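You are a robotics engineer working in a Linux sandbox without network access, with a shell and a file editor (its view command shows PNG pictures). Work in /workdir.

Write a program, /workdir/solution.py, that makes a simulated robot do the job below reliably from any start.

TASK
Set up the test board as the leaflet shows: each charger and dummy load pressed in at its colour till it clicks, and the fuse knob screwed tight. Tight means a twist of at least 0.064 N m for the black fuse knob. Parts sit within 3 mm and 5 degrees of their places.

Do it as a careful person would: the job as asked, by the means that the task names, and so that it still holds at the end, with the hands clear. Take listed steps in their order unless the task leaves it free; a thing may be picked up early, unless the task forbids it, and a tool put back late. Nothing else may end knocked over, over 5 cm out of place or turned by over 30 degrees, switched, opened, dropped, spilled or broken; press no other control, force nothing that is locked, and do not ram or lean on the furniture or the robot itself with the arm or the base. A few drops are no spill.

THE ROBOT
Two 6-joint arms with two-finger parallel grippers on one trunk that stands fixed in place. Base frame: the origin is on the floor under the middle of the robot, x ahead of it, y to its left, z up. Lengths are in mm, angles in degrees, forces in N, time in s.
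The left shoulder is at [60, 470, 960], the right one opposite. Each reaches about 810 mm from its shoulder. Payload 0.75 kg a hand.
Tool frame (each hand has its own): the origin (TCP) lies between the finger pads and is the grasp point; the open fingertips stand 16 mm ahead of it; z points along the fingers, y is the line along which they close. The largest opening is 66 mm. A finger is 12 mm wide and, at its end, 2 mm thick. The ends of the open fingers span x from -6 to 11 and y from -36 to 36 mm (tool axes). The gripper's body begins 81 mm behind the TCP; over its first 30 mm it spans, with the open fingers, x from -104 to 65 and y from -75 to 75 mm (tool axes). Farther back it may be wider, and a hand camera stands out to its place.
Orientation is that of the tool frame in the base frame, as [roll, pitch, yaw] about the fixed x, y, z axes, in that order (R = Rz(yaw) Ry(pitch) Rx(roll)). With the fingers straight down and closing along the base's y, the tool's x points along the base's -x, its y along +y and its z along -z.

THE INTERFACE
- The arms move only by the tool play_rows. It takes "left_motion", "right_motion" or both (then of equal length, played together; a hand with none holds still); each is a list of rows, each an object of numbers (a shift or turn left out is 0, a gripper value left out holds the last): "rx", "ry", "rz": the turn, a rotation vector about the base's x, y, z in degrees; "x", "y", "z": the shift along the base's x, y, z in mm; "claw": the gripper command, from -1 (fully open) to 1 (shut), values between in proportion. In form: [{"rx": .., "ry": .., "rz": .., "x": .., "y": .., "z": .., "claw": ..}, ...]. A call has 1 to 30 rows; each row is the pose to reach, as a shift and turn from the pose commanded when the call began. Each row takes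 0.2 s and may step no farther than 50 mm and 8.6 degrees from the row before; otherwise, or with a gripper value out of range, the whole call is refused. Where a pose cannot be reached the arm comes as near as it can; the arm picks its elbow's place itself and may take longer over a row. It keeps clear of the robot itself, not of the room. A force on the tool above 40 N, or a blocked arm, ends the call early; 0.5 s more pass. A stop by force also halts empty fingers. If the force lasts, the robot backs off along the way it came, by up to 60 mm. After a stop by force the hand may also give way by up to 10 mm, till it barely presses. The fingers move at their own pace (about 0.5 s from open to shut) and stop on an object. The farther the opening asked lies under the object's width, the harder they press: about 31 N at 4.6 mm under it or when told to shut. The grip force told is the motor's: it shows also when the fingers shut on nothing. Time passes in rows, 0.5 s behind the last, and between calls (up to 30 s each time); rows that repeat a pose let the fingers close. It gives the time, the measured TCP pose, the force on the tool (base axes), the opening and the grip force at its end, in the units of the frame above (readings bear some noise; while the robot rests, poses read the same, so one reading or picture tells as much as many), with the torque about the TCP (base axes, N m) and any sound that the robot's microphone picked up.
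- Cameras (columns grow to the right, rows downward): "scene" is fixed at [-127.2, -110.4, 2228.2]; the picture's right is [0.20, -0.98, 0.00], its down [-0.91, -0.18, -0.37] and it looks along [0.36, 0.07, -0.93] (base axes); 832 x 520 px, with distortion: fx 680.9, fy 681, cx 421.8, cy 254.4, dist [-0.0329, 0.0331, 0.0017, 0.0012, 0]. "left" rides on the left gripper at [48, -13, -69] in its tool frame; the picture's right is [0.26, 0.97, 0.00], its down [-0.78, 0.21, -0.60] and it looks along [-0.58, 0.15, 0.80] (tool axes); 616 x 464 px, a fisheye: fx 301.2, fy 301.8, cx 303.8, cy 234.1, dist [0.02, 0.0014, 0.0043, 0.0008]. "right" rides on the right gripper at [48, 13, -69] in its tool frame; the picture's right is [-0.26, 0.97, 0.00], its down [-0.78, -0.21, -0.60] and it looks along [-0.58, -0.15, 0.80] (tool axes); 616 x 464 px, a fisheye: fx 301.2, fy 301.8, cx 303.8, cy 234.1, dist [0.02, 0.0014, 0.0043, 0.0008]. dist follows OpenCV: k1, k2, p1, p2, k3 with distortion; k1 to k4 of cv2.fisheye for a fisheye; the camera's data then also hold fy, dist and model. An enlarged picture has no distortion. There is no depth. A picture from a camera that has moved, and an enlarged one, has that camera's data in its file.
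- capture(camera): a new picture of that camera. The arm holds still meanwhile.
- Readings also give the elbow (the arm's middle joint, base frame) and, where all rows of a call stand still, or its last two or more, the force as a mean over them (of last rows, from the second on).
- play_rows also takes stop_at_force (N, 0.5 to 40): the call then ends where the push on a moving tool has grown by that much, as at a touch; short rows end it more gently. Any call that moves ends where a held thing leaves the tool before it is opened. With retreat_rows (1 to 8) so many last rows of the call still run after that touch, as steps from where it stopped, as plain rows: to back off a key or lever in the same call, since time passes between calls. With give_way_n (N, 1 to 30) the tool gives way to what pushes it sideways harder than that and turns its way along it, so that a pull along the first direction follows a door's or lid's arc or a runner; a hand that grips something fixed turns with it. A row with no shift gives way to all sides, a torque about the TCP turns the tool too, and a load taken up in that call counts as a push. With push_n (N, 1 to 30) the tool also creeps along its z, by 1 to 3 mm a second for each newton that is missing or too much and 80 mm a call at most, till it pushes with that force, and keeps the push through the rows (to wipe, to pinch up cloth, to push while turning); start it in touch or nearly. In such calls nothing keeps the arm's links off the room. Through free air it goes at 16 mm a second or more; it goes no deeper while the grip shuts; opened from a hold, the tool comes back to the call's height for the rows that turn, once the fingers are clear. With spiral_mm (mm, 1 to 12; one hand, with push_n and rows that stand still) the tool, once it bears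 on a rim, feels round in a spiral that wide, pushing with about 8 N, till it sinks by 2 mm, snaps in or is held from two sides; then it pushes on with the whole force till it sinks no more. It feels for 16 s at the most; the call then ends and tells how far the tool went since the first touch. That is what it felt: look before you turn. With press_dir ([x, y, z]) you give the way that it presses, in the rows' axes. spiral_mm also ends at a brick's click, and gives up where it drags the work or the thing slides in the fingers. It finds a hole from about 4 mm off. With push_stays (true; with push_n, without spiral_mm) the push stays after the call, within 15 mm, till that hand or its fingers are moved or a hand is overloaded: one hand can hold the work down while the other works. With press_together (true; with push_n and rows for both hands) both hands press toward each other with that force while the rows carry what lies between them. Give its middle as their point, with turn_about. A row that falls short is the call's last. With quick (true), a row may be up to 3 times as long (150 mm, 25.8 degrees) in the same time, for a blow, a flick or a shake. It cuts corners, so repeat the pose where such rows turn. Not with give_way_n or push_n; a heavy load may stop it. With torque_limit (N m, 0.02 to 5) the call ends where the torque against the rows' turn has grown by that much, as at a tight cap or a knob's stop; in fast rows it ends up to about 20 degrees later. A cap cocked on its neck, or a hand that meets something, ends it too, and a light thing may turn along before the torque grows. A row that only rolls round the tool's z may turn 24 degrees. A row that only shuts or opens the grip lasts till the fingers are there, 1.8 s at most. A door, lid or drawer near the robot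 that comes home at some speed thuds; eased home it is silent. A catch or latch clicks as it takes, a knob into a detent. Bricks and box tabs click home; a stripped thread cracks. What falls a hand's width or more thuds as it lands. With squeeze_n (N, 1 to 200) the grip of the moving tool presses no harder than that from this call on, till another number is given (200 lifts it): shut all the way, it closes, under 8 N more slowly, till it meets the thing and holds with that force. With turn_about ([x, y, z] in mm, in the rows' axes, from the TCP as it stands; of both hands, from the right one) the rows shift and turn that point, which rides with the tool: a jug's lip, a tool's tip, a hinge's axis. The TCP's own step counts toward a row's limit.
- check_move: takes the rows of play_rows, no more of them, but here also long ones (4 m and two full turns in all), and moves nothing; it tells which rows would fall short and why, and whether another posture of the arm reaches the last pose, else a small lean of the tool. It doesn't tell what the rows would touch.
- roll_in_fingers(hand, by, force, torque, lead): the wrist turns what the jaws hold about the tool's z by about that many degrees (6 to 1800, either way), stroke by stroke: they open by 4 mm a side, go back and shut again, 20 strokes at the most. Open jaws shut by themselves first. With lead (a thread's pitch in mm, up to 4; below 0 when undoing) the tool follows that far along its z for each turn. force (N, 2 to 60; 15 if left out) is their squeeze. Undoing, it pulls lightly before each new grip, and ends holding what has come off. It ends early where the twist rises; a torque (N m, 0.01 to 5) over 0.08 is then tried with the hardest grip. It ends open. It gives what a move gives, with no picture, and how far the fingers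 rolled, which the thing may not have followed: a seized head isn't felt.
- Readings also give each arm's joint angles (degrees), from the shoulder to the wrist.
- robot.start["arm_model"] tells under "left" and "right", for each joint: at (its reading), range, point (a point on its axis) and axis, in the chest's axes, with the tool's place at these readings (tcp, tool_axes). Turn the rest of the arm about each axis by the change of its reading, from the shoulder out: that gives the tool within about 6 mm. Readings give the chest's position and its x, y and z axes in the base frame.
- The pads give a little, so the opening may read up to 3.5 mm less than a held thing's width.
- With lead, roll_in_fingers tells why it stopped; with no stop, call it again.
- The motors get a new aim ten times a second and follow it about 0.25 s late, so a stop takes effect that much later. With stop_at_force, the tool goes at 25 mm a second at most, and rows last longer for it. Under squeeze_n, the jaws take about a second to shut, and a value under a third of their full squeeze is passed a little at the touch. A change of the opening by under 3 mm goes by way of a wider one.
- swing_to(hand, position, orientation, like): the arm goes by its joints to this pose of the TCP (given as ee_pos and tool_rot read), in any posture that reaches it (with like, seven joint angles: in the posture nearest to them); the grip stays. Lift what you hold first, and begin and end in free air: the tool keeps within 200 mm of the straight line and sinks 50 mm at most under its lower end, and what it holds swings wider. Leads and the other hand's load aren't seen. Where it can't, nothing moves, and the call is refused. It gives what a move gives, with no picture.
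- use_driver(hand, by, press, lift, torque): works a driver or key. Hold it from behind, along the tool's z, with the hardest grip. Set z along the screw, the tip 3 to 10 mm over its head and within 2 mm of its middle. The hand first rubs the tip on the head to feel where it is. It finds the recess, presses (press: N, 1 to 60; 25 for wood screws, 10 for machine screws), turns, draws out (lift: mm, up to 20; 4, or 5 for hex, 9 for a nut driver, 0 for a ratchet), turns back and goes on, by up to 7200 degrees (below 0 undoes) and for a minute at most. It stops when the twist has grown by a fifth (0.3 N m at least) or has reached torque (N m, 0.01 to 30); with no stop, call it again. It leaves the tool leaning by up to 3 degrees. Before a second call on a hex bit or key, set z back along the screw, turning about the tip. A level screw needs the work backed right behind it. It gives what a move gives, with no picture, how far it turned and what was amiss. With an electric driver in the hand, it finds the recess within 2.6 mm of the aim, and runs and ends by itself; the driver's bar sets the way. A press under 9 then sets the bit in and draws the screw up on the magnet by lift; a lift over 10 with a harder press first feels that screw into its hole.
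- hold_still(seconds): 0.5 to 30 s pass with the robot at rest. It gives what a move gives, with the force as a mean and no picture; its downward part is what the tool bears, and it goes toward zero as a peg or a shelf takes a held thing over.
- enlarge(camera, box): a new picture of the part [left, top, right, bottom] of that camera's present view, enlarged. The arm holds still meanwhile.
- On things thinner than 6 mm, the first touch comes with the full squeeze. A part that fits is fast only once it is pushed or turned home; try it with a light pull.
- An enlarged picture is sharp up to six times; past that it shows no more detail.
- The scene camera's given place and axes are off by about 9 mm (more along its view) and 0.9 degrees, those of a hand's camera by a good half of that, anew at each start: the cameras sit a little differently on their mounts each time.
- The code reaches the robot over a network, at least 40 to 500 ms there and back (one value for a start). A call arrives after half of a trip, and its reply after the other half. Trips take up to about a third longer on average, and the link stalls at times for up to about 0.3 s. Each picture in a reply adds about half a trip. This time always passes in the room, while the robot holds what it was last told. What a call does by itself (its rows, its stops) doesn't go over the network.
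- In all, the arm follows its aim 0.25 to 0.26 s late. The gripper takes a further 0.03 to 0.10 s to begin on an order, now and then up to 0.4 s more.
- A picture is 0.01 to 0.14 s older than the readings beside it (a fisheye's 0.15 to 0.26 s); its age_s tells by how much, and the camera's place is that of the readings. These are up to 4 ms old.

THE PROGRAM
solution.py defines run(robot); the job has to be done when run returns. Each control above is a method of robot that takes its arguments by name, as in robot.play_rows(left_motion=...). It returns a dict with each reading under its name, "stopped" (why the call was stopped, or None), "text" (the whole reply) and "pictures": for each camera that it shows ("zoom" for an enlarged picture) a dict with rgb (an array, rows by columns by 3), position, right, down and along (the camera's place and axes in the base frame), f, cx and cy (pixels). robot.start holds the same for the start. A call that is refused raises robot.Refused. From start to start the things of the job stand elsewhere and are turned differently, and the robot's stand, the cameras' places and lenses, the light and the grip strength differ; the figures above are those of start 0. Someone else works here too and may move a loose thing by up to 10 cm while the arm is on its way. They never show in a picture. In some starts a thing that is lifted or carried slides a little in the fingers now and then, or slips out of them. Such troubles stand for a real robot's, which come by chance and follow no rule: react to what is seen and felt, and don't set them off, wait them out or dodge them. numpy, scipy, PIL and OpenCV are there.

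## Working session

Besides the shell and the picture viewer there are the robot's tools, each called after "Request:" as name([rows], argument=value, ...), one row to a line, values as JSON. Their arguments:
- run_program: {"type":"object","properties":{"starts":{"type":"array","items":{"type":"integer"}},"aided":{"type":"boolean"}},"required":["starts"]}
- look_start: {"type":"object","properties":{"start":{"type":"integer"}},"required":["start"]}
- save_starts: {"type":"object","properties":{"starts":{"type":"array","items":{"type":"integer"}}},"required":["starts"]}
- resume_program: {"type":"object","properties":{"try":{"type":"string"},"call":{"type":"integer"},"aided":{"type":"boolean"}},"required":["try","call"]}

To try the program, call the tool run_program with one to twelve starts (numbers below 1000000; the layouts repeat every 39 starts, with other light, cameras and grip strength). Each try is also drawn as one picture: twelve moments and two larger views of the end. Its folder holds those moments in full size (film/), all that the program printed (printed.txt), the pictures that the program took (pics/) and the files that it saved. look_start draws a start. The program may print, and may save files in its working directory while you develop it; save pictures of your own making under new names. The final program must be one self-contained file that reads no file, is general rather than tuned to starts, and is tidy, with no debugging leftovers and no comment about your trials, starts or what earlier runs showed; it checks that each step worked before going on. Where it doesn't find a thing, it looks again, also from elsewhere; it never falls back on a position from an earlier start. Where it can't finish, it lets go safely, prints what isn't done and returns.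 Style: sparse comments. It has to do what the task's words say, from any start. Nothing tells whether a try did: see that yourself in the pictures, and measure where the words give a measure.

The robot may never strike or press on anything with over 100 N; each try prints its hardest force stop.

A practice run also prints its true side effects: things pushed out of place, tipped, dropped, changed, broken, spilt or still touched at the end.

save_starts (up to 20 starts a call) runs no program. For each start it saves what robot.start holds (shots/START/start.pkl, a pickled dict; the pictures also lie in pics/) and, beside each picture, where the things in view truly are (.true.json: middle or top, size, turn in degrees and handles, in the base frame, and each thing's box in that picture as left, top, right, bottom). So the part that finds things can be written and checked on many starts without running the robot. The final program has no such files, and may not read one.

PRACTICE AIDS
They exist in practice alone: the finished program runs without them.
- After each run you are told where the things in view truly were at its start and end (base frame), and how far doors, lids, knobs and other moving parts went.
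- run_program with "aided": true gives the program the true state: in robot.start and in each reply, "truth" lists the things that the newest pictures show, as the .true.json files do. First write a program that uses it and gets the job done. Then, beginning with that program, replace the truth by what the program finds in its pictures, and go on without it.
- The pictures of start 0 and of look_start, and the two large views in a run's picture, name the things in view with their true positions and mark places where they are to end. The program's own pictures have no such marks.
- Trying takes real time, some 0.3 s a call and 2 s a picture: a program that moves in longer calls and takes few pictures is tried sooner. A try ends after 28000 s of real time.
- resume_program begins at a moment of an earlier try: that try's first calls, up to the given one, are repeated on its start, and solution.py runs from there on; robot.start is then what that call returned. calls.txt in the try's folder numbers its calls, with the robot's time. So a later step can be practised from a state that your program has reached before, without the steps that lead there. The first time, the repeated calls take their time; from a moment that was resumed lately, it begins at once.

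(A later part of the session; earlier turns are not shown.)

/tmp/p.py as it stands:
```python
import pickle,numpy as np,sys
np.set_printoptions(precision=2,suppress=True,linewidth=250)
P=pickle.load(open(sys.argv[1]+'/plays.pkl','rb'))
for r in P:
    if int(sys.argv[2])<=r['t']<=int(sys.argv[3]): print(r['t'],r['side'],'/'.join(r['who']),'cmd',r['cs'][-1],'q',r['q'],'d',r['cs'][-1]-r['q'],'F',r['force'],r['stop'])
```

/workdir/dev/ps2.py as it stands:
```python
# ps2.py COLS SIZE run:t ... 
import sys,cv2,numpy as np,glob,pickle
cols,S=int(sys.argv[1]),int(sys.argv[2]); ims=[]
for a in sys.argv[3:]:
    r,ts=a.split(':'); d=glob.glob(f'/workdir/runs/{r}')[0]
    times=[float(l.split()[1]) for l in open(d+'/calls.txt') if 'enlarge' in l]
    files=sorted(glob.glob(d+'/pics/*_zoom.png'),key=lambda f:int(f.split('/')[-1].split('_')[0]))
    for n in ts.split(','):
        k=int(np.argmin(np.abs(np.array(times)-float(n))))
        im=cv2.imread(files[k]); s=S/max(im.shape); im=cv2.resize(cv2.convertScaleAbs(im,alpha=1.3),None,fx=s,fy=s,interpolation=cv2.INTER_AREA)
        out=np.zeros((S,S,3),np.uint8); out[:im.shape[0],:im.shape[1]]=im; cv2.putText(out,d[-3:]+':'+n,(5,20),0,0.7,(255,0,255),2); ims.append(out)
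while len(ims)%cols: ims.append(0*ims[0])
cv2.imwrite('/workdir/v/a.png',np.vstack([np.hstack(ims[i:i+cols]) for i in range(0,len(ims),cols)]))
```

Request:
run_program(starts=[291,307,281,277,294,299,302,311])

```text
start 291: the program ran to its end; ended at 996 s after 535 calls; force stops 0; side effects: none; picture: runs/049_start291/film.png
truly, at the start (base frame, mm): test board middle [518.0, -14.0, 772.0], turned 32.0 degrees; red charger middle [548.0, 243.0, 788.0], turned -96.0 degrees; red dummy load middle [442.0, -323.0, 792.0], turned -86.0 degrees; white charger middle [501.0, 443.0, 762.0], turned -123.0 degrees; white dummy load middle [569.0, -247.0, 792.0], turned -86.0 degrees; blue charger middle [712.0, 241.0, 762.0], turned 120.0 degrees; blue dummy load middle [437.0, -256.0, 792.0], turned -86.0 degrees; yellow charger middle [555.0, 311.0, 788.0], turned -96.0 degrees; yellow dummy load middle [508.0, -319.0, 792.0], turned -86.0 degrees; green charger middle [482.0, 250.0, 788.0], turned -96.0 degrees; green dummy load middle [503.0, -251.0, 792.0], turned -86.0 degrees; black fuse knob middle [682.0, -250.0, 768.0], turned -44.0 degrees; load block middle [506.0, -285.0, 763.0], turned -86.0 degrees; charger block middle [552.0, 277.0, 763.0], turned -96.0 degrees
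truly, at the end (base frame, mm): test board middle [351.0, -144.0, 772.0], turned 63.0 degrees; red charger middle [275.0, -274.0, 807.0], turned -117.0 degrees; red dummy load middle [275.0, -274.0, 855.0], turned -116.0 degrees; white charger middle [302.0, -220.0, 808.0], turned 63.0 degrees; white dummy load middle [302.0, -220.0, 855.0], turned -117.0 degrees; blue charger middle [329.0, -167.0, 807.0], turned 63.0 degrees; blue dummy load middle [329.0, -167.0, 855.0], turned -117.0 degrees; yellow charger middle [356.0, -113.0, 807.0], turned -117.0 degrees; yellow dummy load middle [356.0, -113.0, 855.0], turned -116.0 degrees; green charger middle [383.0, -60.0, 808.0], turned -117.0 degrees; green dummy load middle [383.0, -59.0, 855.0], turned -116.0 degrees; black fuse knob middle [411.0, -3.0, 795.0], turned 43.0 degrees; free end of the full spare tape roll middle [374.0, 690.0, 984.0], turned to 0.0 degrees (shut -10.0, open 178.0); full spare tape roll middle [360.0, 750.0, 984.0], turned -90.0 degrees
truly, parts that move: free end of the full spare tape roll turns from -10 (shut) to 178 (open) degrees: 0 at the start, 0 to 0 on the way, 0 at the end; twelve volt two amp adapter box lid turns from 0 (shut) to 170 (open) degrees: -0 at the start, -0 to -0 on the way, -0 at the end; flat adapter box lid turns from 0 (shut) to 170 (open) degrees: -0 at the start, -0 to -0 on the way, -0 at the end; long box lid turns from 0 (shut) to 170 (open) degrees: -0 at the start, -0 to -0 on the way, -0 at the end; small flat box lid turns from 0 (shut) to 170 (open) degrees: -0 at the start, -0 to -0 on the way, -0 at the end; gashed adapter box lid turns from 0 (shut) to 170 (open) degrees: -0 at the start, -0 to -0 on the way, -0 at the end
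Trying again: the red charger did not find its hole
Trying again: the black knob is no longer where it was
Trying again: the black knob was not found
Trying again: there is no way to mount the black knob
Trying again: there is no way to mount the black knob
Trying again: there is no way to mount the black knob
Trying again: the black knob is no longer where it was
Trying again: there is no way to mount the black knob
Trying again: the black knob did not go home
The board is set up.

start 307: the program ran to its end; ended at 766 s after 398 calls; force stops 0; side effects: none; picture: runs/049_start307/film.png
truly, at the start (base frame, mm): test board middle [503.0, -28.0, 772.0], turned 173.0 degrees; red charger middle [588.0, 181.0, 762.0], turned -58.0 degrees; red dummy load middle [511.0, -365.0, 792.0], turned -59.0 degrees; white charger middle [493.0, 358.0, 788.0], turned -95.0 degrees; white dummy load middle [589.0, -239.0, 792.0], turned -59.0 degrees; blue charger middle [712.0, 159.0, 762.0], turned -141.0 degrees; blue dummy load middle [476.0, -307.0, 792.0], turned -59.0 degrees; yellow charger middle [559.0, 352.0, 788.0], turned -95.0 degrees; yellow dummy load middle [568.0, -331.0, 792.0], turned -59.0 degrees; green charger middle [480.0, 182.0, 762.0], turned 137.0 degrees; green dummy load middle [533.0, -273.0, 792.0], turned -59.0 degrees; black fuse knob middle [624.0, -298.0, 775.0], turned -59.0 degrees; charger block middle [556.0, 318.0, 763.0], turned -95.0 degrees; load block middle [550.0, -302.0, 763.0], turned -59.0 degrees
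truly, at the end (base frame, mm): test board middle [435.0, -3.0, 772.0], turned 169.0 degrees; red charger middle [580.0, -42.0, 808.0], turned 169.0 degrees; red dummy load middle [580.0, -42.0, 855.0], turned -12.0 degrees; white charger middle [522.0, -30.0, 808.0], turned -11.0 degrees; white dummy load middle [522.0, -30.0, 855.0], turned -12.0 degrees; blue charger middle [463.0, -19.0, 808.0], turned -11.0 degrees; blue dummy load middle [463.0, -19.0, 855.0], turned -11.0 degrees; yellow charger middle [404.0, -7.0, 808.0], turned -11.0 degrees; yellow dummy load middle [404.0, -7.0, 855.0], turned -12.0 degrees; green charger middle [345.0, 5.0, 808.0], turned -11.0 degrees; green dummy load middle [345.0, 5.0, 855.0], turned -11.0 degrees; black fuse knob middle [283.0, 18.0, 795.0], turned -81.0 degrees; free end of the full spare tape roll middle [374.0, 689.0, 984.0], turned to 0.0 degrees (shut -10.0, open 178.0); full spare tape roll middle [360.0, 750.0, 984.0], turned -90.0 degrees
truly, parts that move: free end of the full spare tape roll turns from -10 (shut) to 178 (open) degrees: 0 at the start, 0 to 0 on the way, 0 at the end; flat adapter box lid turns from 0 (shut) to 170 (open) degrees: -0 at the start, -0 to -0 on the way, -0 at the end; gashed adapter box lid turns from 0 (shut) to 170 (open) degrees: -0 at the start, -0 to -0 on the way, -0 at the end; long box lid turns from 0 (shut) to 170 (open) degrees: -0 at the start, -0 to -0 on the way, -0 at the end; free end of the packing tape roll turns from -10 (shut) to 178 (open) degrees: 0 at the start, 0 to 0 on the way, 0 at the end; small flat box lid turns from 0 (shut) to 170 (open) degrees: -0 at the start, -0 to -0 on the way, -0 at the end
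Trying again: the yellow charger did not find its hole
Trying again: the red charger is no longer where it was
Trying again: the green load did not go home
The board is set up.

start 281: the program ran to its end; ended at 1035 s after 523 calls; force stops 0; side effects: none; picture: runs/049_start281/film.png
truly, at the start (base frame, mm): test board middle [414.0, 78.0, 772.0], turned -28.0 degrees; red charger middle [460.0, 267.0, 762.0], turned 154.0 degrees; red dummy load middle [341.0, -231.0, 792.0], turned -94.0 degrees; white charger middle [394.0, 434.0, 788.0], turned -90.0 degrees; white dummy load middle [477.0, -172.0, 792.0], turned -94.0 degrees; blue charger middle [601.0, 362.0, 762.0], turned 23.0 degrees; blue dummy load middle [345.0, -163.0, 792.0], turned -94.0 degrees; yellow charger middle [374.0, 541.0, 762.0], turned 42.0 degrees; yellow dummy load middle [407.0, -236.0, 792.0], turned -94.0 degrees; green charger middle [394.0, 366.0, 788.0], turned -90.0 degrees; green dummy load middle [411.0, -168.0, 792.0], turned -94.0 degrees; black fuse knob middle [586.0, -128.0, 769.0], turned 18.0 degrees; charger block middle [460.0, 400.0, 763.0], turned -90.0 degrees; load block middle [409.0, -202.0, 763.0], turned -94.0 degrees; packing tape roll middle [552.0, 586.0, 774.0], turned -87.0 degrees; small flat box lid middle [713.0, 530.0, 784.0], turned to -0.0 degrees (shut 0.0, open 170.0)
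truly, at the end (base frame, mm): test board middle [383.0, 54.0, 772.0], turned 28.0 degrees; red charger middle [247.0, -8.0, 808.0], turned 28.0 degrees; red dummy load middle [247.0, -8.0, 855.0], turned -152.0 degrees; white charger middle [299.0, 20.0, 807.0], turned 28.0 degrees; white dummy load middle [299.0, 20.0, 855.0], turned -152.0 degrees; blue charger middle [352.0, 48.0, 808.0], turned 28.0 degrees; blue dummy load middle [352.0, 49.0, 855.0], turned -152.0 degrees; yellow charger middle [405.0, 77.0, 808.0], turned -152.0 degrees; yellow dummy load middle [405.0, 77.0, 855.0], turned 29.0 degrees; green charger middle [458.0, 106.0, 808.0], turned 28.0 degrees; green dummy load middle [459.0, 106.0, 855.0], turned -151.0 degrees; black fuse knob middle [513.0, 135.0, 795.0], turned -118.0 degrees; free end of the full spare tape roll middle [274.0, 789.0, 984.0], turned to 0.0 degrees (shut -10.0, open 178.0); full spare tape roll middle [260.0, 850.0, 984.0], turned -90.0 degrees; charger block middle [460.0, 400.0, 763.0], turned -90.0 degrees; twelve volt two amp adapter box lid middle [50.0, 864.0, 1008.0], turned to -0.0 degrees (shut 0.0, open 170.0)
truly, parts that move: small flat box lid turns from 0 (shut) to 170 (open) degrees: -0 at the start, -0 to -0 on the way, -0 at the end; free end of the full spare tape roll turns from -10 (shut) to 178 (open) degrees: 0 at the start, 0 to 0 on the way, 0 at the end; twelve volt two amp adapter box lid turns from 0 (shut) to 170 (open) degrees: -0 at the start, -0 to -0 on the way, -0 at the end; gashed adapter box lid turns from 0 (shut) to 170 (open) degrees: -0 at the start, -0 to -0 on the way, -0 at the end; flat adapter box lid turns from 0 (shut) to 170 (open) degrees: -0 at the start, -0 to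 -0 on the way, -0 at the end; long box lid turns from 0 (shut) to 170 (open) degrees: -0 at the start, -0 to -0 on the way, -0 at the end; free end of the packing tape roll turns from -10 (shut) to 178 (open) degrees: 0 at the start, 0 to 0 on the way, 0 at the end
Trying again: the blue charger did not find its hole
Trying again: the green load is no longer where it was
Trying again: the black knob did not go home
The board is set up.

start 277: the program ran to its end; ended at 1025 s after 603 calls; force stops 1, the hardest at 40 N; side effects: none; picture: runs/049_start277/film.png
truly, at the start (base frame, mm): test board middle [618.0, 36.0, 772.0], turned 16.0 degrees; red charger middle [601.0, 309.0, 788.0], turned -89.0 degrees; red dummy load middle [481.0, -318.0, 792.0], turned -95.0 degrees; white charger middle [579.0, 455.0, 762.0], turned 85.0 degrees; white dummy load middle [619.0, -262.0, 792.0], turned -95.0 degrees; blue charger middle [712.0, 218.0, 762.0], turned 169.0 degrees; blue dummy load middle [487.0, -250.0, 792.0], turned -95.0 degrees; yellow charger middle [600.0, 377.0, 788.0], turned -89.0 degrees; yellow dummy load middle [547.0, -324.0, 792.0], turned -95.0 degrees; green charger middle [535.0, 307.0, 788.0], turned -89.0 degrees; green dummy load middle [553.0, -256.0, 792.0], turned -95.0 degrees; black fuse knob middle [705.0, -369.0, 769.0], turned 167.0 degrees; charger block middle [601.0, 343.0, 763.0], turned -89.0 degrees; load block middle [550.0, -290.0, 763.0], turned -95.0 degrees
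truly, at the end (base frame, mm): test board middle [380.0, -166.0, 772.0], turned 70.0 degrees; red charger middle [321.0, -304.0, 808.0], turned -110.0 degrees; red dummy load middle [321.0, -304.0, 855.0], turned -109.0 degrees; white charger middle [341.0, -247.0, 807.0], turned -110.0 degrees; white dummy load middle [341.0, -247.0, 855.0], turned -109.0 degrees; blue charger middle [361.0, -190.0, 808.0], turned -110.0 degrees; blue dummy load middle [361.0, -190.0, 855.0], turned -109.0 degrees; yellow charger middle [381.0, -134.0, 808.0], turned -110.0 degrees; yellow dummy load middle [381.0, -134.0, 855.0], turned -110.0 degrees; green charger middle [401.0, -77.0, 808.0], turned -110.0 degrees; green dummy load middle [401.0, -77.0, 855.0], turned -110.0 degrees; black fuse knob middle [422.0, -18.0, 795.0], turned 133.0 degrees; twelve volt two amp adapter box lid middle [200.0, 814.0, 1008.0], turned to -0.0 degrees (shut 0.0, open 170.0); twelve volt two amp adapter box middle [200.0, 810.0, 984.0], turned -87.0 degrees; free end of the full spare tape roll middle [424.0, 739.0, 984.0], turned to 0.0 degrees (shut -10.0, open 178.0); full spare tape roll middle [410.0, 800.0, 984.0], turned -90.0 degrees
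truly, parts that move: free end of the full spare tape roll turns from -10 (shut) to 178 (open) degrees: 0 at the start, 0 to 0 on the way, 0 at the end; twelve volt two amp adapter box lid turns from 0 (shut) to 170 (open) degrees: -0 at the start, -0 to -0 on the way, -0 at the end; flat adapter box lid turns from 0 (shut) to 170 (open) degrees: -0 at the start, -0 to -0 on the way, -0 at the end; long box lid turns from 0 (shut) to 170 (open) degrees: -0 at the start, -0 to -0 on the way, -0 at the end; small flat box lid turns from 0 (shut) to 170 (open) degrees: -0 at the start, -0 to -0 on the way, -0 at the end; gashed adapter box lid turns from 0 (shut) to 170 (open) degrees: -0 at the start, -0 to -0 on the way, -0 at the end
Trying again: the green charger did not find its hole
Trying again: the blue charger did not find its hole
Trying again: the black knob did not go home
Trying again: the fingers did not get down around the knob
Trying again: the knob did not get tight
Trying again: the knob did not get tight
Trying again: the knob did not get tight
The board is set up.

start 294: the program ran to its end; ended at 823 s after 379 calls; force stops 0; side effects: none; picture: runs/049_start294/film.png
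truly, at the start (base frame, mm): test board middle [568.0, 98.0, 772.0], turned 164.0 degrees; red charger middle [560.0, 266.0, 788.0], turned -90.0 degrees; red dummy load middle [505.0, -378.0, 792.0], turned -70.0 degrees; white charger middle [387.0, 404.0, 762.0], turned 117.0 degrees; white dummy load middle [606.0, -269.0, 792.0], turned -70.0 degrees; blue charger middle [626.0, 266.0, 788.0], turned -90.0 degrees; blue dummy load middle [482.0, -314.0, 792.0], turned -70.0 degrees; yellow charger middle [498.0, 453.0, 762.0], turned 128.0 degrees; yellow dummy load middle [567.0, -355.0, 792.0], turned -70.0 degrees; green charger middle [494.0, 266.0, 788.0], turned -90.0 degrees; green dummy load middle [544.0, -291.0, 792.0], turned -70.0 degrees; black fuse knob middle [711.0, -283.0, 763.0], turned -93.0 degrees; charger block middle [560.0, 300.0, 763.0], turned -90.0 degrees; load block middle [555.0, -323.0, 763.0], turned -70.0 degrees; free end of the full spare tape roll middle [374.0, 690.0, 984.0], turned to 0.0 degrees (shut -10.0, open 178.0); packing tape roll middle [657.0, 495.0, 774.0], turned -93.0 degrees
truly, at the end (base frame, mm): test board middle [446.0, -38.0, 772.0], turned -160.0 degrees; red charger middle [591.0, 4.0, 808.0], turned -160.0 degrees; red dummy load middle [591.0, 4.0, 855.0], turned 21.0 degrees; white charger middle [535.0, -17.0, 808.0], turned -160.0 degrees; white dummy load middle [535.0, -17.0, 855.0], turned -160.0 degrees; blue charger middle [478.0, -37.0, 808.0], turned -160.0 degrees; blue dummy load middle [478.0, -37.0, 855.0], turned 20.0 degrees; yellow charger middle [422.0, -58.0, 808.0], turned 20.0 degrees; yellow dummy load middle [422.0, -58.0, 855.0], turned -160.0 degrees; green charger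 middle [366.0, -79.0, 808.0], turned 20.0 degrees; green dummy load middle [366.0, -79.0, 855.0], turned -160.0 degrees; black fuse knob middle [306.0, -101.0, 795.0], turned -107.0 degrees; free end of the full spare tape roll middle [374.0, 690.0, 984.0], turned to 0.0 degrees (shut -10.0, open 178.0); twelve volt two amp adapter box lid middle [150.0, 764.0, 1008.0], turned to -0.0 degrees (shut 0.0, open 170.0); twelve volt two amp adapter box middle [150.0, 760.0, 984.0], turned -87.0 degrees; full spare tape roll middle [360.0, 750.0, 984.0], turned -90.0 degrees
truly, parts that move: free end of the full spare tape roll turns from -10 (shut) to 178 (open) degrees: 0 at the start, 0 to 0 on the way, 0 at the end; twelve volt two amp adapter box lid turns from 0 (shut) to 170 (open) degrees: -0 at the start, -0 to -0 on the way, -0 at the end; flat adapter box lid turns from 0 (shut) to 170 (open) degrees: -0 at the start, -0 to -0 on the way, -0 at the end; long box lid turns from 0 (shut) to 170 (open) degrees: -0 at the start, -0 to -0 on the way, -0 at the end; gashed adapter box lid turns from 0 (shut) to 170 (open) degrees: -0 at the start, -0 to -0 on the way, -0 at the end; small flat box lid turns from 0 (shut) to 170 (open) degrees: -0 at the start, -0 to -0 on the way, -0 at the end
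The board is set up.

start 299: the program ran to its end; ended at 1049 s after 501 calls; force stops 0; side effects: none; picture: runs/049_start299/film.png
truly, at the start (base frame, mm): test board middle [595.0, 68.0, 772.0], turned 50.0 degrees; red charger middle [610.0, 316.0, 788.0], turned -90.0 degrees; red dummy load middle [503.0, -283.0, 792.0], turned -112.0 degrees; white charger middle [455.0, 385.0, 762.0], turned -87.0 degrees; white dummy load middle [651.0, -269.0, 792.0], turned -112.0 degrees; blue charger middle [763.0, 301.0, 762.0], turned 2.0 degrees; blue dummy load middle [528.0, -220.0, 792.0], turned -112.0 degrees; yellow charger middle [541.0, 460.0, 762.0], turned 57.0 degrees; yellow dummy load middle [564.0, -307.0, 792.0], turned -112.0 degrees; green charger middle [544.0, 316.0, 788.0], turned -90.0 degrees; green dummy load middle [589.0, -244.0, 792.0], turned -112.0 degrees; black fuse knob middle [747.0, -274.0, 769.0], turned -156.0 degrees; charger block middle [610.0, 350.0, 763.0], turned -90.0 degrees; load block middle [577.0, -276.0, 763.0], turned -112.0 degrees
truly, at the end (base frame, mm): test board middle [405.0, -192.0, 772.0], turned 72.0 degrees; red charger middle [349.0, -331.0, 808.0], turned -108.0 degrees; red dummy load middle [349.0, -331.0, 855.0], turned -107.0 degrees; white charger middle [367.0, -274.0, 807.0], turned -108.0 degrees; white dummy load middle [367.0, -274.0, 855.0], turned -108.0 degrees; blue charger middle [386.0, -218.0, 808.0], turned 72.0 degrees; blue dummy load middle [386.0, -217.0, 855.0], turned -108.0 degrees; yellow charger middle [405.0, -160.0, 808.0], turned 72.0 degrees; yellow dummy load middle [405.0, -160.0, 855.0], turned -107.0 degrees; green charger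 middle [423.0, -103.0, 807.0], turned -108.0 degrees; green dummy load middle [423.0, -103.0, 855.0], turned -107.0 degrees; black fuse knob middle [443.0, -43.0, 795.0], turned 171.0 degrees; twelve volt two amp adapter box middle [200.0, 810.0, 984.0], turned -87.0 degrees; free end of the full spare tape roll middle [424.0, 739.0, 984.0], turned to 0.0 degrees (shut -10.0, open 178.0); full spare tape roll middle [410.0, 800.0, 984.0], turned -90.0 degrees
truly, parts that move: free end of the full spare tape roll turns from -10 (shut) to 178 (open) degrees: 0 at the start, 0 to 0 on the way, 0 at the end; flat adapter box lid turns from 0 (shut) to 170 (open) degrees: -0 at the start, -0 to -0 on the way, -0 at the end; gashed adapter box lid turns from 0 (shut) to 170 (open) degrees: -0 at the start, -0 to -0 on the way, -0 at the end; long box lid turns from 0 (shut) to 170 (open) degrees: -0 at the start, -0 to -0 on the way, -0 at the end; small flat box lid turns from 0 (shut) to 170 (open) degrees: -0 at the start, -0 to -0 on the way, -0 at the end; free end of the packing tape roll turns from -10 (shut) to 178 (open) degrees: 0 at the start, 0 to 0 on the way, 0 at the end
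Trying again: the yellow charger is no longer where it was
Trying again: the blue charger did not find its hole
Trying again: the black knob did not go home
Trying again: the black knob did not go home
Trying again: the black knob did not go home
The board is set up.

start 302: the program ran to its end; ended at 831 s after 420 calls; force stops 0; side effects: none; picture: runs/049_start302/film.png
truly, at the start (base frame, mm): test board middle [503.0, 34.0, 772.0], turned -136.0 degrees; red charger middle [510.0, 266.0, 788.0], turned -90.0 degrees; red dummy load middle [416.0, -310.0, 792.0], turned -109.0 degrees; white charger middle [423.0, 423.0, 762.0], turned -30.0 degrees; white dummy load middle [563.0, -288.0, 792.0], turned -109.0 degrees; blue charger middle [607.0, 417.0, 762.0], turned -10.0 degrees; blue dummy load middle [438.0, -246.0, 792.0], turned -109.0 degrees; yellow charger middle [499.0, 420.0, 762.0], turned -98.0 degrees; yellow dummy load middle [479.0, -331.0, 792.0], turned -109.0 degrees; green charger middle [444.0, 266.0, 788.0], turned -90.0 degrees; green dummy load middle [501.0, -267.0, 792.0], turned -109.0 degrees; black fuse knob middle [541.0, -352.0, 775.0], turned -109.0 degrees; charger block middle [510.0, 300.0, 763.0], turned -90.0 degrees; packing tape roll middle [618.0, 520.0, 774.0], turned -86.0 degrees; load block middle [490.0, -299.0, 763.0], turned -109.0 degrees
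truly, at the end (base frame, mm): test board middle [410.0, 93.0, 772.0], turned 166.0 degrees; red charger middle [553.0, 48.0, 808.0], turned 166.0 degrees; red dummy load middle [553.0, 48.0, 855.0], turned -14.0 degrees; white charger middle [495.0, 62.0, 808.0], turned -14.0 degrees; white dummy load middle [495.0, 62.0, 855.0], turned -14.0 degrees; blue charger middle [437.0, 76.0, 808.0], turned 166.0 degrees; blue dummy load middle [437.0, 76.0, 855.0], turned 166.0 degrees; yellow charger middle [379.0, 91.0, 808.0], turned -14.0 degrees; yellow dummy load middle [379.0, 91.0, 855.0], turned -14.0 degrees; green charger middle [321.0, 105.0, 808.0], turned 166.0 degrees; green dummy load middle [321.0, 105.0, 855.0], turned -14.0 degrees; black fuse knob middle [259.0, 120.0, 795.0], turned 116.0 degrees
truly, parts that move: gashed adapter box lid turns from 0 (shut) to 170 (open) degrees: -0 at the start, -0 to -0 on the way, -0 at the end; free end of the full spare tape roll turns from -10 (shut) to 178 (open) degrees: 0 at the start, 0 to 0 on the way, 0 at the end; twelve volt two amp adapter box lid turns from 0 (shut) to 170 (open) degrees: -0 at the start, -0 to -0 on the way, -0 at the end; flat adapter box lid turns from 0 (shut) to 170 (open) degrees: -0 at the start, -0 to -0 on the way, -0 at the end; long box lid turns from 0 (shut) to 170 (open) degrees: -0 at the start, -0 to -0 on the way, -0 at the end; small flat box lid turns from 0 (shut) to 170 (open) degrees: -0 at the start, -0 to -0 on the way, -0 at the end; free end of the packing tape roll turns from -10 (shut) to 178 (open) degrees: 0 at the start, 0 to 0 on the way, 0 at the end
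Trying again: the red charger did not find its hole
The board is set up.

start 311: the program ran to its end; ended at 920 s after 494 calls; force stops 0; side effects: none; picture: runs/049_start311/film.png
truly, at the start (base frame, mm): test board middle [502.0, 77.0, 772.0], turned 159.0 degrees; red charger middle [560.0, 266.0, 788.0], turned -90.0 degrees; red dummy load middle [507.0, -383.0, 792.0], turned -55.0 degrees; white charger middle [494.0, 424.0, 762.0], turned 22.0 degrees; white dummy load middle [577.0, -252.0, 792.0], turned -55.0 degrees; blue charger middle [716.0, 309.0, 762.0], turned 60.0 degrees; blue dummy load middle [469.0, -327.0, 792.0], turned -55.0 degrees; yellow charger middle [570.0, 398.0, 762.0], turned -104.0 degrees; yellow dummy load middle [562.0, -345.0, 792.0], turned -55.0 degrees; green charger middle [494.0, 266.0, 788.0], turned -90.0 degrees; green dummy load middle [523.0, -289.0, 792.0], turned -55.0 degrees; black fuse knob middle [710.0, -252.0, 763.0], turned 53.0 degrees; charger block middle [560.0, 300.0, 763.0], turned -90.0 degrees; load block middle [542.0, -317.0, 763.0], turned -55.0 degrees; free end of the full spare tape roll middle [374.0, 690.0, 984.0], turned to 0.0 degrees (shut -10.0, open 178.0)
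truly, at the end (base frame, mm): test board middle [450.0, 101.0, 772.0], turned 157.0 degrees; red charger middle [585.0, 33.0, 808.0], turned -23.0 degrees; red dummy load middle [585.0, 33.0, 855.0], turned -24.0 degrees; white charger middle [529.0, 57.0, 808.0], turned 157.0 degrees; white dummy load middle [529.0, 57.0, 855.0], turned -24.0 degrees; blue charger middle [474.0, 80.0, 808.0], turned -23.0 degrees; blue dummy load middle [474.0, 80.0, 855.0], turned -23.0 degrees; yellow charger middle [419.0, 103.0, 808.0], turned -23.0 degrees; yellow dummy load middle [419.0, 103.0, 855.0], turned -23.0 degrees; green charger middle [364.0, 127.0, 808.0], turned -23.0 degrees; green dummy load middle [364.0, 127.0, 855.0], turned -23.0 degrees; black fuse knob middle [306.0, 151.0, 795.0], turned 130.0 degrees; free end of the full spare tape roll middle [374.0, 690.0, 984.0], turned to 0.0 degrees (shut -10.0, open 178.0); twelve volt two amp adapter box lid middle [150.0, 764.0, 1008.0], turned to -0.0 degrees (shut 0.0, open 170.0); twelve volt two amp adapter box middle [150.0, 760.0, 984.0], turned -87.0 degrees; full spare tape roll middle [360.0, 750.0, 984.0], turned -90.0 degrees
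truly, parts that move: free end of the full spare tape roll turns from -10 (shut) to 178 (open) degrees: 0 at the start, 0 to 0 on the way, 0 at the end; twelve volt two amp adapter box lid turns from 0 (shut) to 170 (open) degrees: -0 at the start, -0 to -0 on the way, -0 at the end; gashed adapter box lid turns from 0 (shut) to 170 (open) degrees: -0 at the start, -0 to -0 on the way, -0 at the end; flat adapter box lid turns from 0 (shut) to 170 (open) degrees: -0 at the start, -0 to -0 on the way, -0 at the end; long box lid turns from 0 (shut) to 170 (open) degrees: -0 at the start, -0 to -0 on the way, -0 at the end; small flat box lid turns from 0 (shut) to 170 (open) degrees: -0 at the start, -0 to -0 on the way, -0 at the end
Trying again: the green charger did not find its hole
Trying again: the white charger did not find its hole
Trying again: the white charger did not find its hole
Trying again: the white charger did not find its hole
The board is set up.
```

```bash
cd /workdir; cp -r dev/src dev/src_049; grep -n "STOP" runs/049*/trace.txt; grep -A200 "refined black" runs/049_start277/trace.txt | cut -c1-150; for d in runs/049*; do echo -n "${d:9}: "; grep stroke $d/trace.txt | awk '{printf "%s:%s ",$3,$5}'; echo; done
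```

```text
runs/049_start277/trace.txt:83:373 STOP stopped in row 1 (left hand): the force on the tool passed its limit at 40 N (the readings are from after the stop); the commanded pose is now the measured one
runs/049_start277/trace.txt:235:938 STOP stopped in row 8 (right hand): the held thing left the tool; the commanded pose is now the measured one
714 refined black knob True (1.81 4.50)
721 gripped black knob right 0.92 24.60 (26 26) [ 9.15 55.04 55.62 -2.04 43.14 10.42]
721 plan 24 8.76 False
727 held black knob 0.72 78 [-0.06 -0.42 1.4 ] [ 0.41 1.12 -0.2 ]
727 seat 1.00 93 [-1.71 -2.05 -1.61] [ 0.02 0.26 -0.08]
733 hover 1.00 [-1.86 -0.09 4.93] [ 59.9 57.3 41.34 -23.83 83.18 100.54]
735 in [-0.25 0.3 -3.5 ]
736 down 8 [ 0.25 0.19 -10.38]
738 hover 1.09 [-1.85 -0.45 -6.13] [ 59.91 56.86 44.3 -23.93 80.17 101.85]
739 in [-1.33 0.27 -9.01]
740 down 15.00 [ -0.56 0.68 -12.01]
742 pressed 4 False
742 home False [ -0.5 0.68 -12.09]
742 TROUBLE the black knob did not go home
747 --- advance wall 1713 cpu 40
748 held black knob 0.68 73 [1.65 0.07 1.83] [0.01 1.2 0. ]
748 seat 1.00 92 [-3.11 -1.36 -0.85] [0.12 0.28 0.17]
756 hover 0.54 [-1.66 -0.01 5.37] [ 60.37 56.36 42.83 -24.93 82.53 101.19]
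758 in [ 0.37 0.17 -1.36]
759 down 8 [-0.61 -0.23 -6.8 ]
760 hover 1.04 [-0.17 -0.1 -8.78] [ 60.39 57.16 44. -25. 81.09 102.59]
761 in [ 1.1 0.07 -12.97]
762 down 15.00 [ 0.11 -0.2 -14.91]
764 pressed 4 False
764 home False [ 0.03 -0.12 -15.09]
773 knob 0.49 47 [0.15 0.81 2.94] 42 right
791 stroke 42 24.20 0.13 0.20 [-1.26 1.81 0.94]
795 stroke 84 23.00 0.15 0.39 [-0.34 5.12 -0.06]
809 stroke 126 24.20 0.15 -0.09 [-1.4 2.51 1.5 ]
812 stroke 168 23.40 0.14 0.22 [-0.3 4.21 0.84]
824 stroke 210 23.30 0.13 0.47 [-0.46 4.74 -2.01]
832 stroke 252 23.20 0.13 0.49 [-0.44 4.61 0.47]
843 stroke 294 24.00 0.11 0.12 [-1.16 3.31 4.11]
855 stroke 336 24.40 0.09 -0.12 [-1.34 2.71 2.48]
860 stroke 378 23.50 0.17 0.47 [-1.03 4.01 2.55]
866 stroke 420 25.00 0.17 0.52 [-2.61 -1.36 -0.55]
870 stroke 462 23.20 0.12 0.05 [-0.83 4.14 4.03]
881 TROUBLE the fingers did not get down around the knob
887 knob 0.57 55 [0.02 1.81 7.44] 42 right
902 stroke 504 22.90 0.16 0.35 [-0.31 3.52 2.45]
913 TROUBLE the knob did not get tight
918 knob 0.59 57 [-1.61 0.92 7.29] 42 right
930 stroke 546 23.60 0.19 0.38 [1.03 4.02 3.55]
938 STOP stopped in row 8 (right hand): the held thing left the tool; the commanded pose is now the measured one
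938 SHORT []
941 TROUBLE the knob did not get tight
948 knob 0.58 56 [-1.18 1.84 6.16] 42 right
964 TROUBLE the knob did not get tight
970 knob 0.60 58 [-2.59 -0.51 3.64] 42 right
980 stroke 588 24.90 0.23 0.56 [-0.23 1.35 2.16]
984 stroke 630 24.90 0.31 0.67 [-0.25 0.96 0.26]
988 stroke 672 24.90 0.24 0.48 [-0.23 0.95 3.26]
991 stroke 714 23.30 0.23 0.42 [1.32 5.66 4.75]
997 stroke 744 24.30 0.32 0.78 [-0.91 0.36 1.33]
1001 stroke 774 24.00 0.37 0.62 [0.22 4.87 1.5 ]
1010 stroke 804 24.40 0.30 0.76 [-1.18 -0.65 -0.57]
1013 stroke 834 24.40 0.37 0.79 [-0.66 1.16 1.97]
1021 shows red load 0.96 104 [ 0.67 -0.81 -0.19]
1021 shows white load 0.99 107 [ 0.59 -1.13 3.98]
1021 shows blue load 0.98 106 [1.26 0.81 0.04]
1021 shows yellow load 0.81 87 [-0.26 -0.81 3.84]
1021 shows green load 0.84 101 [ 0.65 0.29 -0.04]
start277: 42:0.13 84:0.15 126:0.15 168:0.14 210:0.13 252:0.13 294:0.11 336:0.09 378:0.17 420:0.17 462:0.12 504:0.16 546:0.19 588:0.23 630:0.31 672:0.24 714:0.23 744:0.32 774:0.37 804:0.30 834:0.37 
start281: 84:0.10 168:0.08 252:0.10 336:0.10 420:0.11 504:0.13 588:0.08 672:0.07 702:0.11 732:0.21 762:0.28 792:0.27 822:0.35 
start291: 36:0.11 72:0.14 108:0.13 144:0.15 180:0.14 216:0.14 252:0.09 288:0.13 324:0.14 360:0.11 396:0.16 432:0.08 468:0.10 504:0.12 540:0.13 576:0.12 612:0.13 648:0.15 684:0.13 714:0.32 744:0.41 774:0.44 804:0.48 834:0.39 
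start294: 84:0.08 168:0.07 252:0.05 336:0.17 420:0.07 504:0.05 588:0.07 672:0.08 702:0.09 732:0.08 762:0.21 792:0.38 822:0.33 
start299: 48:0.10 96:0.16 144:0.11 192:0.14 240:0.13 288:0.11 336:0.17 384:0.12 432:0.13 480:0.09 528:0.12 576:0.17 624:0.11 672:0.15 702:0.12 732:0.30 762:0.29 792:0.33 822:0.32 
start302: 84:0.18 168:0.17 252:0.13 336:0.15 420:0.16 504:0.09 588:0.13 672:0.03 702:0.12 732:0.16 762:0.13 792:0.23 822:0.24 852:0.33 
start307: 84:0.12 168:0.11 252:0.17 336:0.18 420:0.16 504:0.15 588:0.16 672:0.16 702:0.15 732:0.38 762:0.45 792:0.46 822:0.35 
start311: 84:0.19 168:0.16 252:0.19 336:0.21 420:0.10 504:0.19 588:0.20 672:0.15 702:0.13 732:0.29 762:0.32 792:0.35 822:0.27 
```

```bash
cd /workdir; grep -A200 "refined black" runs/049_start291/trace.txt | grep -v stroke | cut -c1-150; echo;  grep -A200 "refined black" runs/049_start299/trace.txt | grep -v stroke | cut -c1-150
```

```text
625 refined black knob False (0.00 0.00)
625 TROUBLE the black knob is no longer where it was
630 --- advance wall 1389 cpu 39
680 shows black knob 0.08 8 [-0.13 0.34 3.98]
684 shows black knob 0.24 24 [-1.11 1.3 1.82]
688 shows black knob 0.09 9 [0.22 0.37 0.02]
688 TROUBLE the black knob was not found
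688 --- advance wall 1539 cpu 44
748 TROUBLE there is no way to mount the black knob
748 --- advance wall 1691 cpu 51
748 cost now 9.84
748 TROUBLE there is no way to mount the black knob
748 --- advance wall 1692 cpu 52
748 cost now 9.84
748 TROUBLE there is no way to mount the black knob
748 --- advance wall 1693 cpu 52
748 cost now 9.84
757 refined black knob False (0.00 0.00)
757 TROUBLE the black knob is no longer where it was
762 --- advance wall 1718 cpu 53
767 TROUBLE there is no way to mount the black knob
767 --- advance wall 1735 cpu 55
767 cost now 9.84
780 refined black knob True (1.41 2.52)
793 gripped black knob right 1.67 24.60 (26 26) [ 1.87 64.53 47.56 42.13 69.7 72.06]
793 plan 143 14.07 True
804 held black knob 0.65 95 [ 0.19 -0.16 0.99] [0.94 0.42 0.81]
812 --- advance wall 1833 cpu 56
825 refined black knob True (0.47 0.51)
832 gripped black knob left 0.84 24.40 (26 26) [-38.8 44.16 87.28 -35.95 64.82 -54.2 ]
832 plan 55 8.43 False
840 held black knob 0.64 88 [ 2.85 0.89 -0.8 ] [ 0.02 1.42 -0.02]
840 seat 1.00 81 [ 0.83 -1.56 0.65] [ 0.05 -0.01 -0.05]
846 hover 1.22 [-1.41 0.35 3.87] [-42.05 39.71 91.88 -83.61 37.44 115.69]
848 in [-0.72 -0.44 -1.95]
849 down 8 [-1.08 -0.55 -7.79]
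850 hover 0.61 [-1.65 0.83 -6.54] [-42.08 41.06 91.87 -85.72 37.41 119.08]
851 in [ -0.43 -0.06 -12.25]
852 down 15.00 [ -0.68 0.53 -12.24]
854 pressed 4 False
854 home False [ -0.43 0.63 -12.32]
854 TROUBLE the black knob did not go home
859 --- advance wall 1946 cpu 58
860 held black knob 0.62 86 [-0.04 0.5 -0.02] [-0.25 0.98 0.38]
860 seat 0.99 69 [ 0.52 -1.6 0.41] [-0.12 0.25 0.27]
864 hover 0.56 [-1.93 0.06 3.53] [-41.56 40.15 92.22 -86.12 38.85 117.78]
865 in [ 0.33 -0.9 -3.1 ]
866 down 8 [ 0.61 -0.5 -7.69]
869 hover 0.88 [-1.45 -0.37 -7.78] [-41.54 41.57 92. -87.04 39.01 120.04]
870 in [ -0.57 -0.89 -12.29]
871 down 15.00 [ -0.32 -0.86 -13.62]
873 pressed 4 False
873 home False [ -0.34 -1.11 -15.13]
888 knob 0.87 84 [ 0.19 -1.01 3.45] 36 right
992 shows red load 0.87 83 [ 0.51 -0.07 1.94]
992 shows white load 0.87 104 [0.26 0.11 1.95]
992 shows blue load 0.98 106 [ 0.57 -0.89 -0.08]
992 shows yellow load 0.91 90 [-0.16 -0.35 -0.03]
992 shows green load 0.94 101 [ 0.98 0.35 -0.16]

827 refined black knob True (3.48 0.75)
836 gripped black knob right 0.50 24.50 (26 26) [15.37 61.55 49.93 1.58 25.67 0.54]
836 plan 41 7.73 False
843 held black knob 0.64 88 [ 0.31 -0.82 -1.3 ] [ 0.04 0.99 -0.04]
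843 seat 1.00 101 [ 0.24 -0.87 -0.33] [-0.05 0.31 0.08]
847 hover 0.56 [-1.73 0.16 5.12] [ 61.87 47.04 68.91 -45.84 63.72 102.41]
849 in [ 1.94 -0.14 -5.36]
850 down 8 [ 1.48 -0.21 -8.94]
854 hover 1.12 [-1.03 0.23 -8.95] [ 61.87 49.23 67.47 -45.6 64.26 102.26]
856 in [ -1.97 0.43 -11.13]
857 down 15.00 [ -2.78 0.82 -11.23]
858 pressed 4 False
858 home False [ -3.06 1.09 -11.38]
858 TROUBLE the black knob did not go home
865 --- advance wall 1860 cpu 47
866 held black knob 0.62 86 [-0.01 0.35 -0.21] [-0.01 0.22 0.01]
866 seat 1.00 102 [ 0.28 -0.59 -0.37] [-0.04 0.3 0.07]
871 hover 0.96 [-1.79 -0. 4.86] [ 61.77 47.06 68.82 -45.5 63.67 102.3 ]
873 in [-0.04 -0.55 -3.04]
874 down 8 [-1.65 -1.01 -7. ]
878 hover 0.81 [-1.87 0.65 -5.91] [ 61.77 48.21 68.94 -46.16 62.84 102.95]
879 in [ -0.9 0.64 -11.27]
881 down 15.00 [ -1.32 0.37 -11.45]
882 pressed 4 False
882 home False [ -1.55 0.09 -11.85]
882 TROUBLE the black knob did not go home
888 --- advance wall 1917 cpu 47
890 held black knob 0.67 92 [-0.07 -0.19 -0. ] [-0.08 0.04 0.08]
890 seat 1.00 103 [ 0.18 -0.83 -0.37] [-0.03 0.33 0.08]
900 hover 0.98 [-1.8 1.13 4.25] [ 61.88 47.76 67.84 -45.78 64.79 103.07]
901 in [-0.32 0.76 -2.87]
903 down 8 [-1.34 0.92 -6.66]
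903 hover 0.89 [-1.34 0.92 -6.66] [ 61.88 48.91 67.84 -46. 64.19 103.83]
904 in [ -1.12 1.01 -11.06]
906 down 15.00 [ -1.6 1.46 -11.03]
907 pressed 4 False
907 home False [ -2.11 1.35 -11.08]
907 TROUBLE the black knob did not go home
913 --- advance wall 1983 cpu 48
914 held black knob 0.62 85 [-0.06 0.32 -0.06] [ 0. 0.08 -0. ]
914 seat 1.00 100 [ 0.36 -0.54 -0.34] [-0.03 0.33 0.07]
924 hover 0.51 [-1.19 -1.92 3.8 ] [ 62.03 47.07 69.13 -45.77 63.72 102.44]
926 in [-0.05 -1.61 -2.78]
927 down 8 [ 0.31 -1.51 -8.86]
930 hover 1.11 [-1.88 -1.67 -6.81] [ 62.01 48.12 69.34 -46.27 62.71 103.76]
932 in [ 0.32 -1.71 -14.59]
933 down 15.00 [ 0.2 -1.64 -14.69]
934 pressed 4 False
934 home False [ 0.04 -1.48 -14.77]
945 knob 0.81 79 [ 0.43 -1.56 0.94] 48 right
1044 shows red load 0.91 120 [-0.39 0.73 3.53]
1044 shows white load 0.87 116 [ 0.76 -0.22 -0.02]
1044 shows blue load 0.74 98 [ 1.2 -0.34 -0.04]
1044 shows yellow load 0.67 96 [ 0.77 -0.1 0.06]
1044 shows green load 0.73 73 [-0.84 -0.42 3.61]
```

```bash
cd /workdir; python3 dev/ps2.py 5 320 '049_start277:748,773,887,918,970' '049_start291:625,757,767,780,888' '049_start299:914,945' ; python3 /tmp/p.py runs/049_start277 772 830 | cut -c1-230; sed -n 70,90p runs/049_start277/trace.txt | cut -c1-200
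```

```text
773 right follow/go/travel/tighten cmd [ 50.88  52.96  38.93   1.61  85.23 145.36] q [ 51.11  55.78  37.64   1.48  86.03 145.11] d [-0.23 -2.82  1.29  0.13 -0.8   0.25] F [10.4 14.1 -1.3] None
775 right follow/go/move/tighten cmd [ 51.08  51.67  39.39   1.69  84.52 120.75] q [ 51.12  54.73  38.7    1.58  84.91 121.12] d [-0.04 -3.07  0.69  0.12 -0.39 -0.37] F [11.2 14.8 -1.4] None
777 right follow/go/move/tighten cmd [ 51.07  53.94  42.37   1.63  80.54 121.1 ] q [ 51.15  55.48  41.23   1.53  80.96 121.16] d [-0.07 -1.55  1.13  0.1  -0.42 -0.06] F [2.1 3.2 2.7] None
778 right follow/go/settle/tighten cmd [ 51.12  54.34  41.63   1.52  80.99 121.09] q [ 51.14  56.23  40.44   1.43  82.   121.17] d [-0.02 -1.89  1.19  0.09 -1.   -0.07] F [-11.3 -14.8   0. ] None
779 right follow/go/move/tighten cmd [ 51.07  55.24  44.36   1.72  77.22 121.1 ] q [ 51.13  56.88  43.14   1.56  77.88 121.15] d [-0.06 -1.64  1.22  0.16 -0.66 -0.05] F [3.4 3.8 2. ] None
780 right grip/tighten/work/run cmd [ 51.07  55.24  44.36   1.72  77.22 121.1 ] q [ 51.12  56.86  43.21   1.56  77.83 121.14] d [-0.05 -1.62  1.15  0.16 -0.61 -0.04] F [2.8 3.4 1.8] None
781 right follow/go/settle/tighten cmd [ 51.1   54.5   44.93   1.58  76.75 121.08] q [ 51.1   56.89  44.12   1.55  77.25 121.1 ] d [-0.   -2.39  0.81  0.03 -0.5  -0.02] F [ 3.5  3.8 -0.5] None
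782 right follow/go/settle/tighten cmd [ 51.08  54.53  43.82   1.57  76.74 121.03] q [ 51.12  56.78  43.36   1.53  77.31 121.15] d [-0.04 -2.25  0.46  0.05 -0.57 -0.12] F [-6.6 -7.5 -1.6] None
783 right follow/go/settle/tighten cmd [ 51.09  54.42  45.03   1.55  76.8  121.08] q [ 51.12  56.91  44.8    1.48  76.83 121.11] d [-0.03 -2.48  0.23  0.06 -0.03 -0.03] F [ 4.5  4.8 -3.2] None
784 right follow/go/settle/tighten cmd [ 51.09  54.55  43.65   1.51  77.06 121.48] q [ 51.14  56.77  42.72   1.3   78.19 121.43] d [-0.05 -2.22  0.93  0.2  -1.13  0.05] F [ -8.3 -10.2  -2.2] None
785 right follow/go/settle/tighten cmd [ 51.12  54.42  44.94   1.64  76.53 120.82] q [ 51.14  56.85  43.34   1.45  77.54 121.28] d [-0.02 -2.43  1.6   0.19 -1.01 -0.46] F [6.9 9.2 0. ] None
786 right follow/go/settle/tighten cmd [ 51.11  54.49  44.75   1.49  76.78 121.15] q [ 51.17  56.89  43.26   1.36  77.63 121.33] d [-0.06 -2.4   1.49  0.13 -0.85 -0.18] F [ 4.4  4.9 -1.1] None
787 right follow/go/settle/tighten cmd [ 51.15  54.53  44.69   1.4   76.87 121.2 ] q [ 51.14  56.91  43.59   1.44  77.58 121.27] d [ 0.   -2.38  1.1  -0.04 -0.71 -0.07] F [ 9.   9.4 -0.8] None
791 right tighten/work/run/<module> cmd [ 51.11  54.56  44.14   1.47  76.82 163.15] q [ 51.35  57.2   42.99   1.5   78.05 162.95] d [-0.24 -2.65  1.15 -0.02 -1.23  0.2 ] F [-14.2 -16.1   0.1] None
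795 right tighten/work/run/<module> cmd [ 51.11  54.56  44.14   1.47  76.82 163.15] q [ 51.48  57.11  43.39   1.52  76.72 162.75] d [-0.37 -2.55  0.75 -0.04  0.11  0.39] F [ -9.4 -10.2  -2. ] None
796 right grip/tighten/work/run cmd [ 51.11  54.56  44.14   1.47  76.82 163.15] q [ 51.37  57.2   42.66   1.52  77.98 162.86] d [-0.25 -2.65  1.48 -0.05 -1.16  0.28] F [-4.5 -4.4 -0.3] None
798 right follow/go/settle/tighten cmd [ 51.34  54.85  44.2    0.83  77.22 121.14] q [ 51.39  57.34  43.32   0.75  78.05 121.75] d [-0.04 -2.5   0.88  0.08 -0.83 -0.61] F [-6.5 -6.8 -0.5] None
799 right follow/go/settle/tighten cmd [ 51.36  54.99  43.05   0.85  77.29 121.09] q [ 51.4   57.1   42.25   0.76  78.43 121.58] d [-0.04 -2.11  0.8   0.1  -1.13 -0.49] F [-11.2 -13.9   0.2] None
800 right follow/go/settle/tighten cmd [ 51.37  54.74  44.34   0.86  76.99 121.39] q [ 51.41  57.28  42.46   0.76  78.04 121.49] d [-0.04 -2.54  1.88  0.1  -1.05 -0.1 ] F [ 5.9  7.5 -0.4] None
801 right follow/go/settle/tighten cmd [ 51.38  54.92  44.1    0.87  77.23 121.77] q [ 51.4   57.29  42.77   0.81  77.8  121.66] d [-0.02 -2.37  1.33  0.06 -0.58  0.11] F [ 6.6  9.3 -0.6] None
802 right follow/go/settle/tighten cmd [ 51.37  54.93  44.06   0.91  77.4  121.47] q [ 51.41  57.35  42.77   0.78  77.88 121.68] d [-0.04 -2.42  1.29  0.14 -0.48 -0.22] F [7.7 8.7 0.1] None
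803 right follow/go/settle/tighten cmd [ 51.39  54.99  43.32   0.88  77.74 121.49] q [ 51.41  57.26  42.37   0.8   78.59 121.68] d [-0.02 -2.28  0.95  0.08 -0.85 -0.19] F [-7.9 -9.8 -1.3] None
804 right follow/go/settle/tighten cmd [ 51.38  54.9   44.13   0.9   77.2  121.48] q [ 51.39  57.25  43.12   0.83  77.72 121.64] d [-0.01 -2.34  1.01  0.07 -0.52 -0.17] F [ 7.7 10.3 -0.6] None
805 right follow/go/settle/tighten cmd [ 51.36  54.89  43.66   0.94  77.38 121.45] q [ 51.4   57.28  43.02   0.8   77.93 121.66] d [-0.03 -2.39  0.64  0.14 -0.54 -0.21] F [ 5.6  8.2 -0.5] None
809 right tighten/work/run/<module> cmd [ 51.37  54.92  43.56   0.9   77.24 163.46] q [ 51.62  57.22  42.85   0.87  78.09 163.55] d [-0.25 -2.31  0.7   0.03 -0.85 -0.09] F [-11.5 -15.6  -1.2] None
812 right tighten/work/run/<module> cmd [ 51.37  54.92  43.56   0.9   77.24 163.46] q [ 51.62  57.36  42.72   0.93  77.59 163.24] d [-0.25 -2.44  0.84 -0.02 -0.34  0.22] F [-5.5 -6.2 -1. ] None
813 right grip/tighten/work/run cmd [ 51.37  54.92  43.56   0.9   77.24 163.46] q [ 51.62  57.36  43.02   0.77  77.45 163.27] d [-0.25 -2.44  0.54  0.13 -0.2   0.2 ] F [10.4 13.1 -1.2] None
815 right follow/go/settle/tighten cmd [ 51.59  55.    43.56   0.21  77.45 121.45] q [ 51.64  57.19  42.88   0.01  78.04 121.65] d [-0.05 -2.19  0.67  0.2  -0.59 -0.21] F [-3.3 -5.  -0.5] None
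816 right follow/go/settle/tighten cmd [ 51.61  54.83  44.21   0.42  77.37 122.23] q [ 51.65  57.27  43.41   0.34  77.58 121.69] d [-0.03 -2.44  0.8   0.08 -0.21  0.54] F [ 9.3 11.  -0.7] None
817 right follow/go/settle/tighten cmd [ 51.62  54.91  43.05   0.21  77.49 122.33] q [ 51.66  57.22  42.87   0.03  77.88 122.07] d [-0.04 -2.31  0.18  0.18 -0.39  0.26] F [ 2.3  2.9 -3. ] None
818 right follow/go/settle/tighten cmd [ 51.64  54.87  44.24   0.2   77.26 122.07] q [ 51.63  57.27  43.85   0.09  77.52 122.12] d [ 0.01 -2.41  0.39  0.1  -0.26 -0.05] F [12.2 13.6 -1.6] None
819 right follow/go/settle/tighten cmd [ 51.6   54.92  43.     0.26  77.57 121.67] q [ 51.63  57.22  43.39   0.02  77.72 121.94] d [-0.03 -2.31 -0.39  0.24 -0.15 -0.27] F [-1.9 -3.  -3.2] None
820 right follow/go/settle/tighten cmd [ 51.6   54.86  43.68   0.41  77.2  121.95] q [ 51.64  57.32  43.08   0.03  77.58 121.95] d [-0.04 -2.45  0.61  0.37 -0.39 -0.01] F [ 9.1 11.3 -1.5] None
821 right follow/go/settle/tighten cmd [ 51.62  54.96  43.36   0.42  77.63 121.96] q [ 51.66  57.22  43.51   0.09  77.32 121.96] d [-0.05 -2.26 -0.15  0.33  0.31  0.  ] F [11.2 14.9 -2.1] None
824 right tighten/work/run/<module> cmd [ 51.64  54.86  43.8    0.3   76.98 163.97] q [ 51.92  57.25  43.5    0.17  76.59 163.5 ] d [-0.28 -2.38  0.3   0.14  0.39  0.47] F [-4.1 -5.4 -1.1] None
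826 right grip/tighten/work/run cmd [ 51.64  54.86  43.8    0.3   76.98 163.97] q [ 51.91  57.27  43.4    0.17  77.29 163.98] d [-0.27 -2.4   0.4   0.13 -0.31 -0.01] F [ 0.9  1.7 -1.9] None
828 right follow/go/settle/tighten cmd [ 50.87  54.05  43.69   1.98  77.59 120.84] q [ 51.25  57.08  42.96   1.66  78.02 121.45] d [-0.38 -3.02  0.73  0.33 -0.43 -0.61] F [ 6.5  8.2 -3.5] None
829 right follow/go/settle/tighten cmd [ 51.15  54.72  44.17   1.38  77.17 121.32] q [ 51.23  57.06  43.66   1.43  77.37 121.45] d [-0.08 -2.34  0.51 -0.05 -0.2  -0.13] F [ 7.1  8.8 -2.2] None
342 refined yellow charger True (0.93 0.69)
350 gripped yellow charger left 0.87 23.00 (24 24) [ 5.97 54.75 61.42 -46.78 79.31 115.93]
350 plan 48 5.90 False
358 held yellow charger 0.92 153 [ 0.7 -0.14 0.24] [0.3 0.12 0.42]
358 seat 0.99 238 [-3.64 -0.63 -4.16] [ 0.43 0.81 -0.57]
365 hover 1.11 [-0.47 -1.31 5.38] [-50.76 65.9 31.39 -43.73 65.4 76.05]
366 in [-0.82 -2.08 -1.21]
368 down 8 [-1.09 -2.28 -9.34]
369 down 19.00 [ -2.74 -2.86 -10.31]
371 SOUND ['heard: snap']
371 SHORT ['left hand out of reach, approached as far as the arm can: row 7 (row 7: joint 2 at its end (1 is at the shoulder); short by 9.0 mm and 1.0 degrees)']
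371 pressed 21 True
371 home True [ -1.93 -2.74 -15.42]
373 STOP stopped in row 1 (left hand): the force on the tool passed its limit at 40 N (the readings are from after the stop); the commanded pose is now the measured one
373 SHORT []
375 --- advance wall 856 cpu 30
382 refined white charger True (1.07 0.34)
391 gripped white charger left 0.66 42.60 (44 44) [-3.15 49.22 66.4 2.85 66.34 94.72]
391 plan 90 18.22 True
401 held white charger 0.79 128 [-1.01 -0.45 0.44] [0.12 0.01 0.17]
409 --- advance wall 923 cpu 31
```

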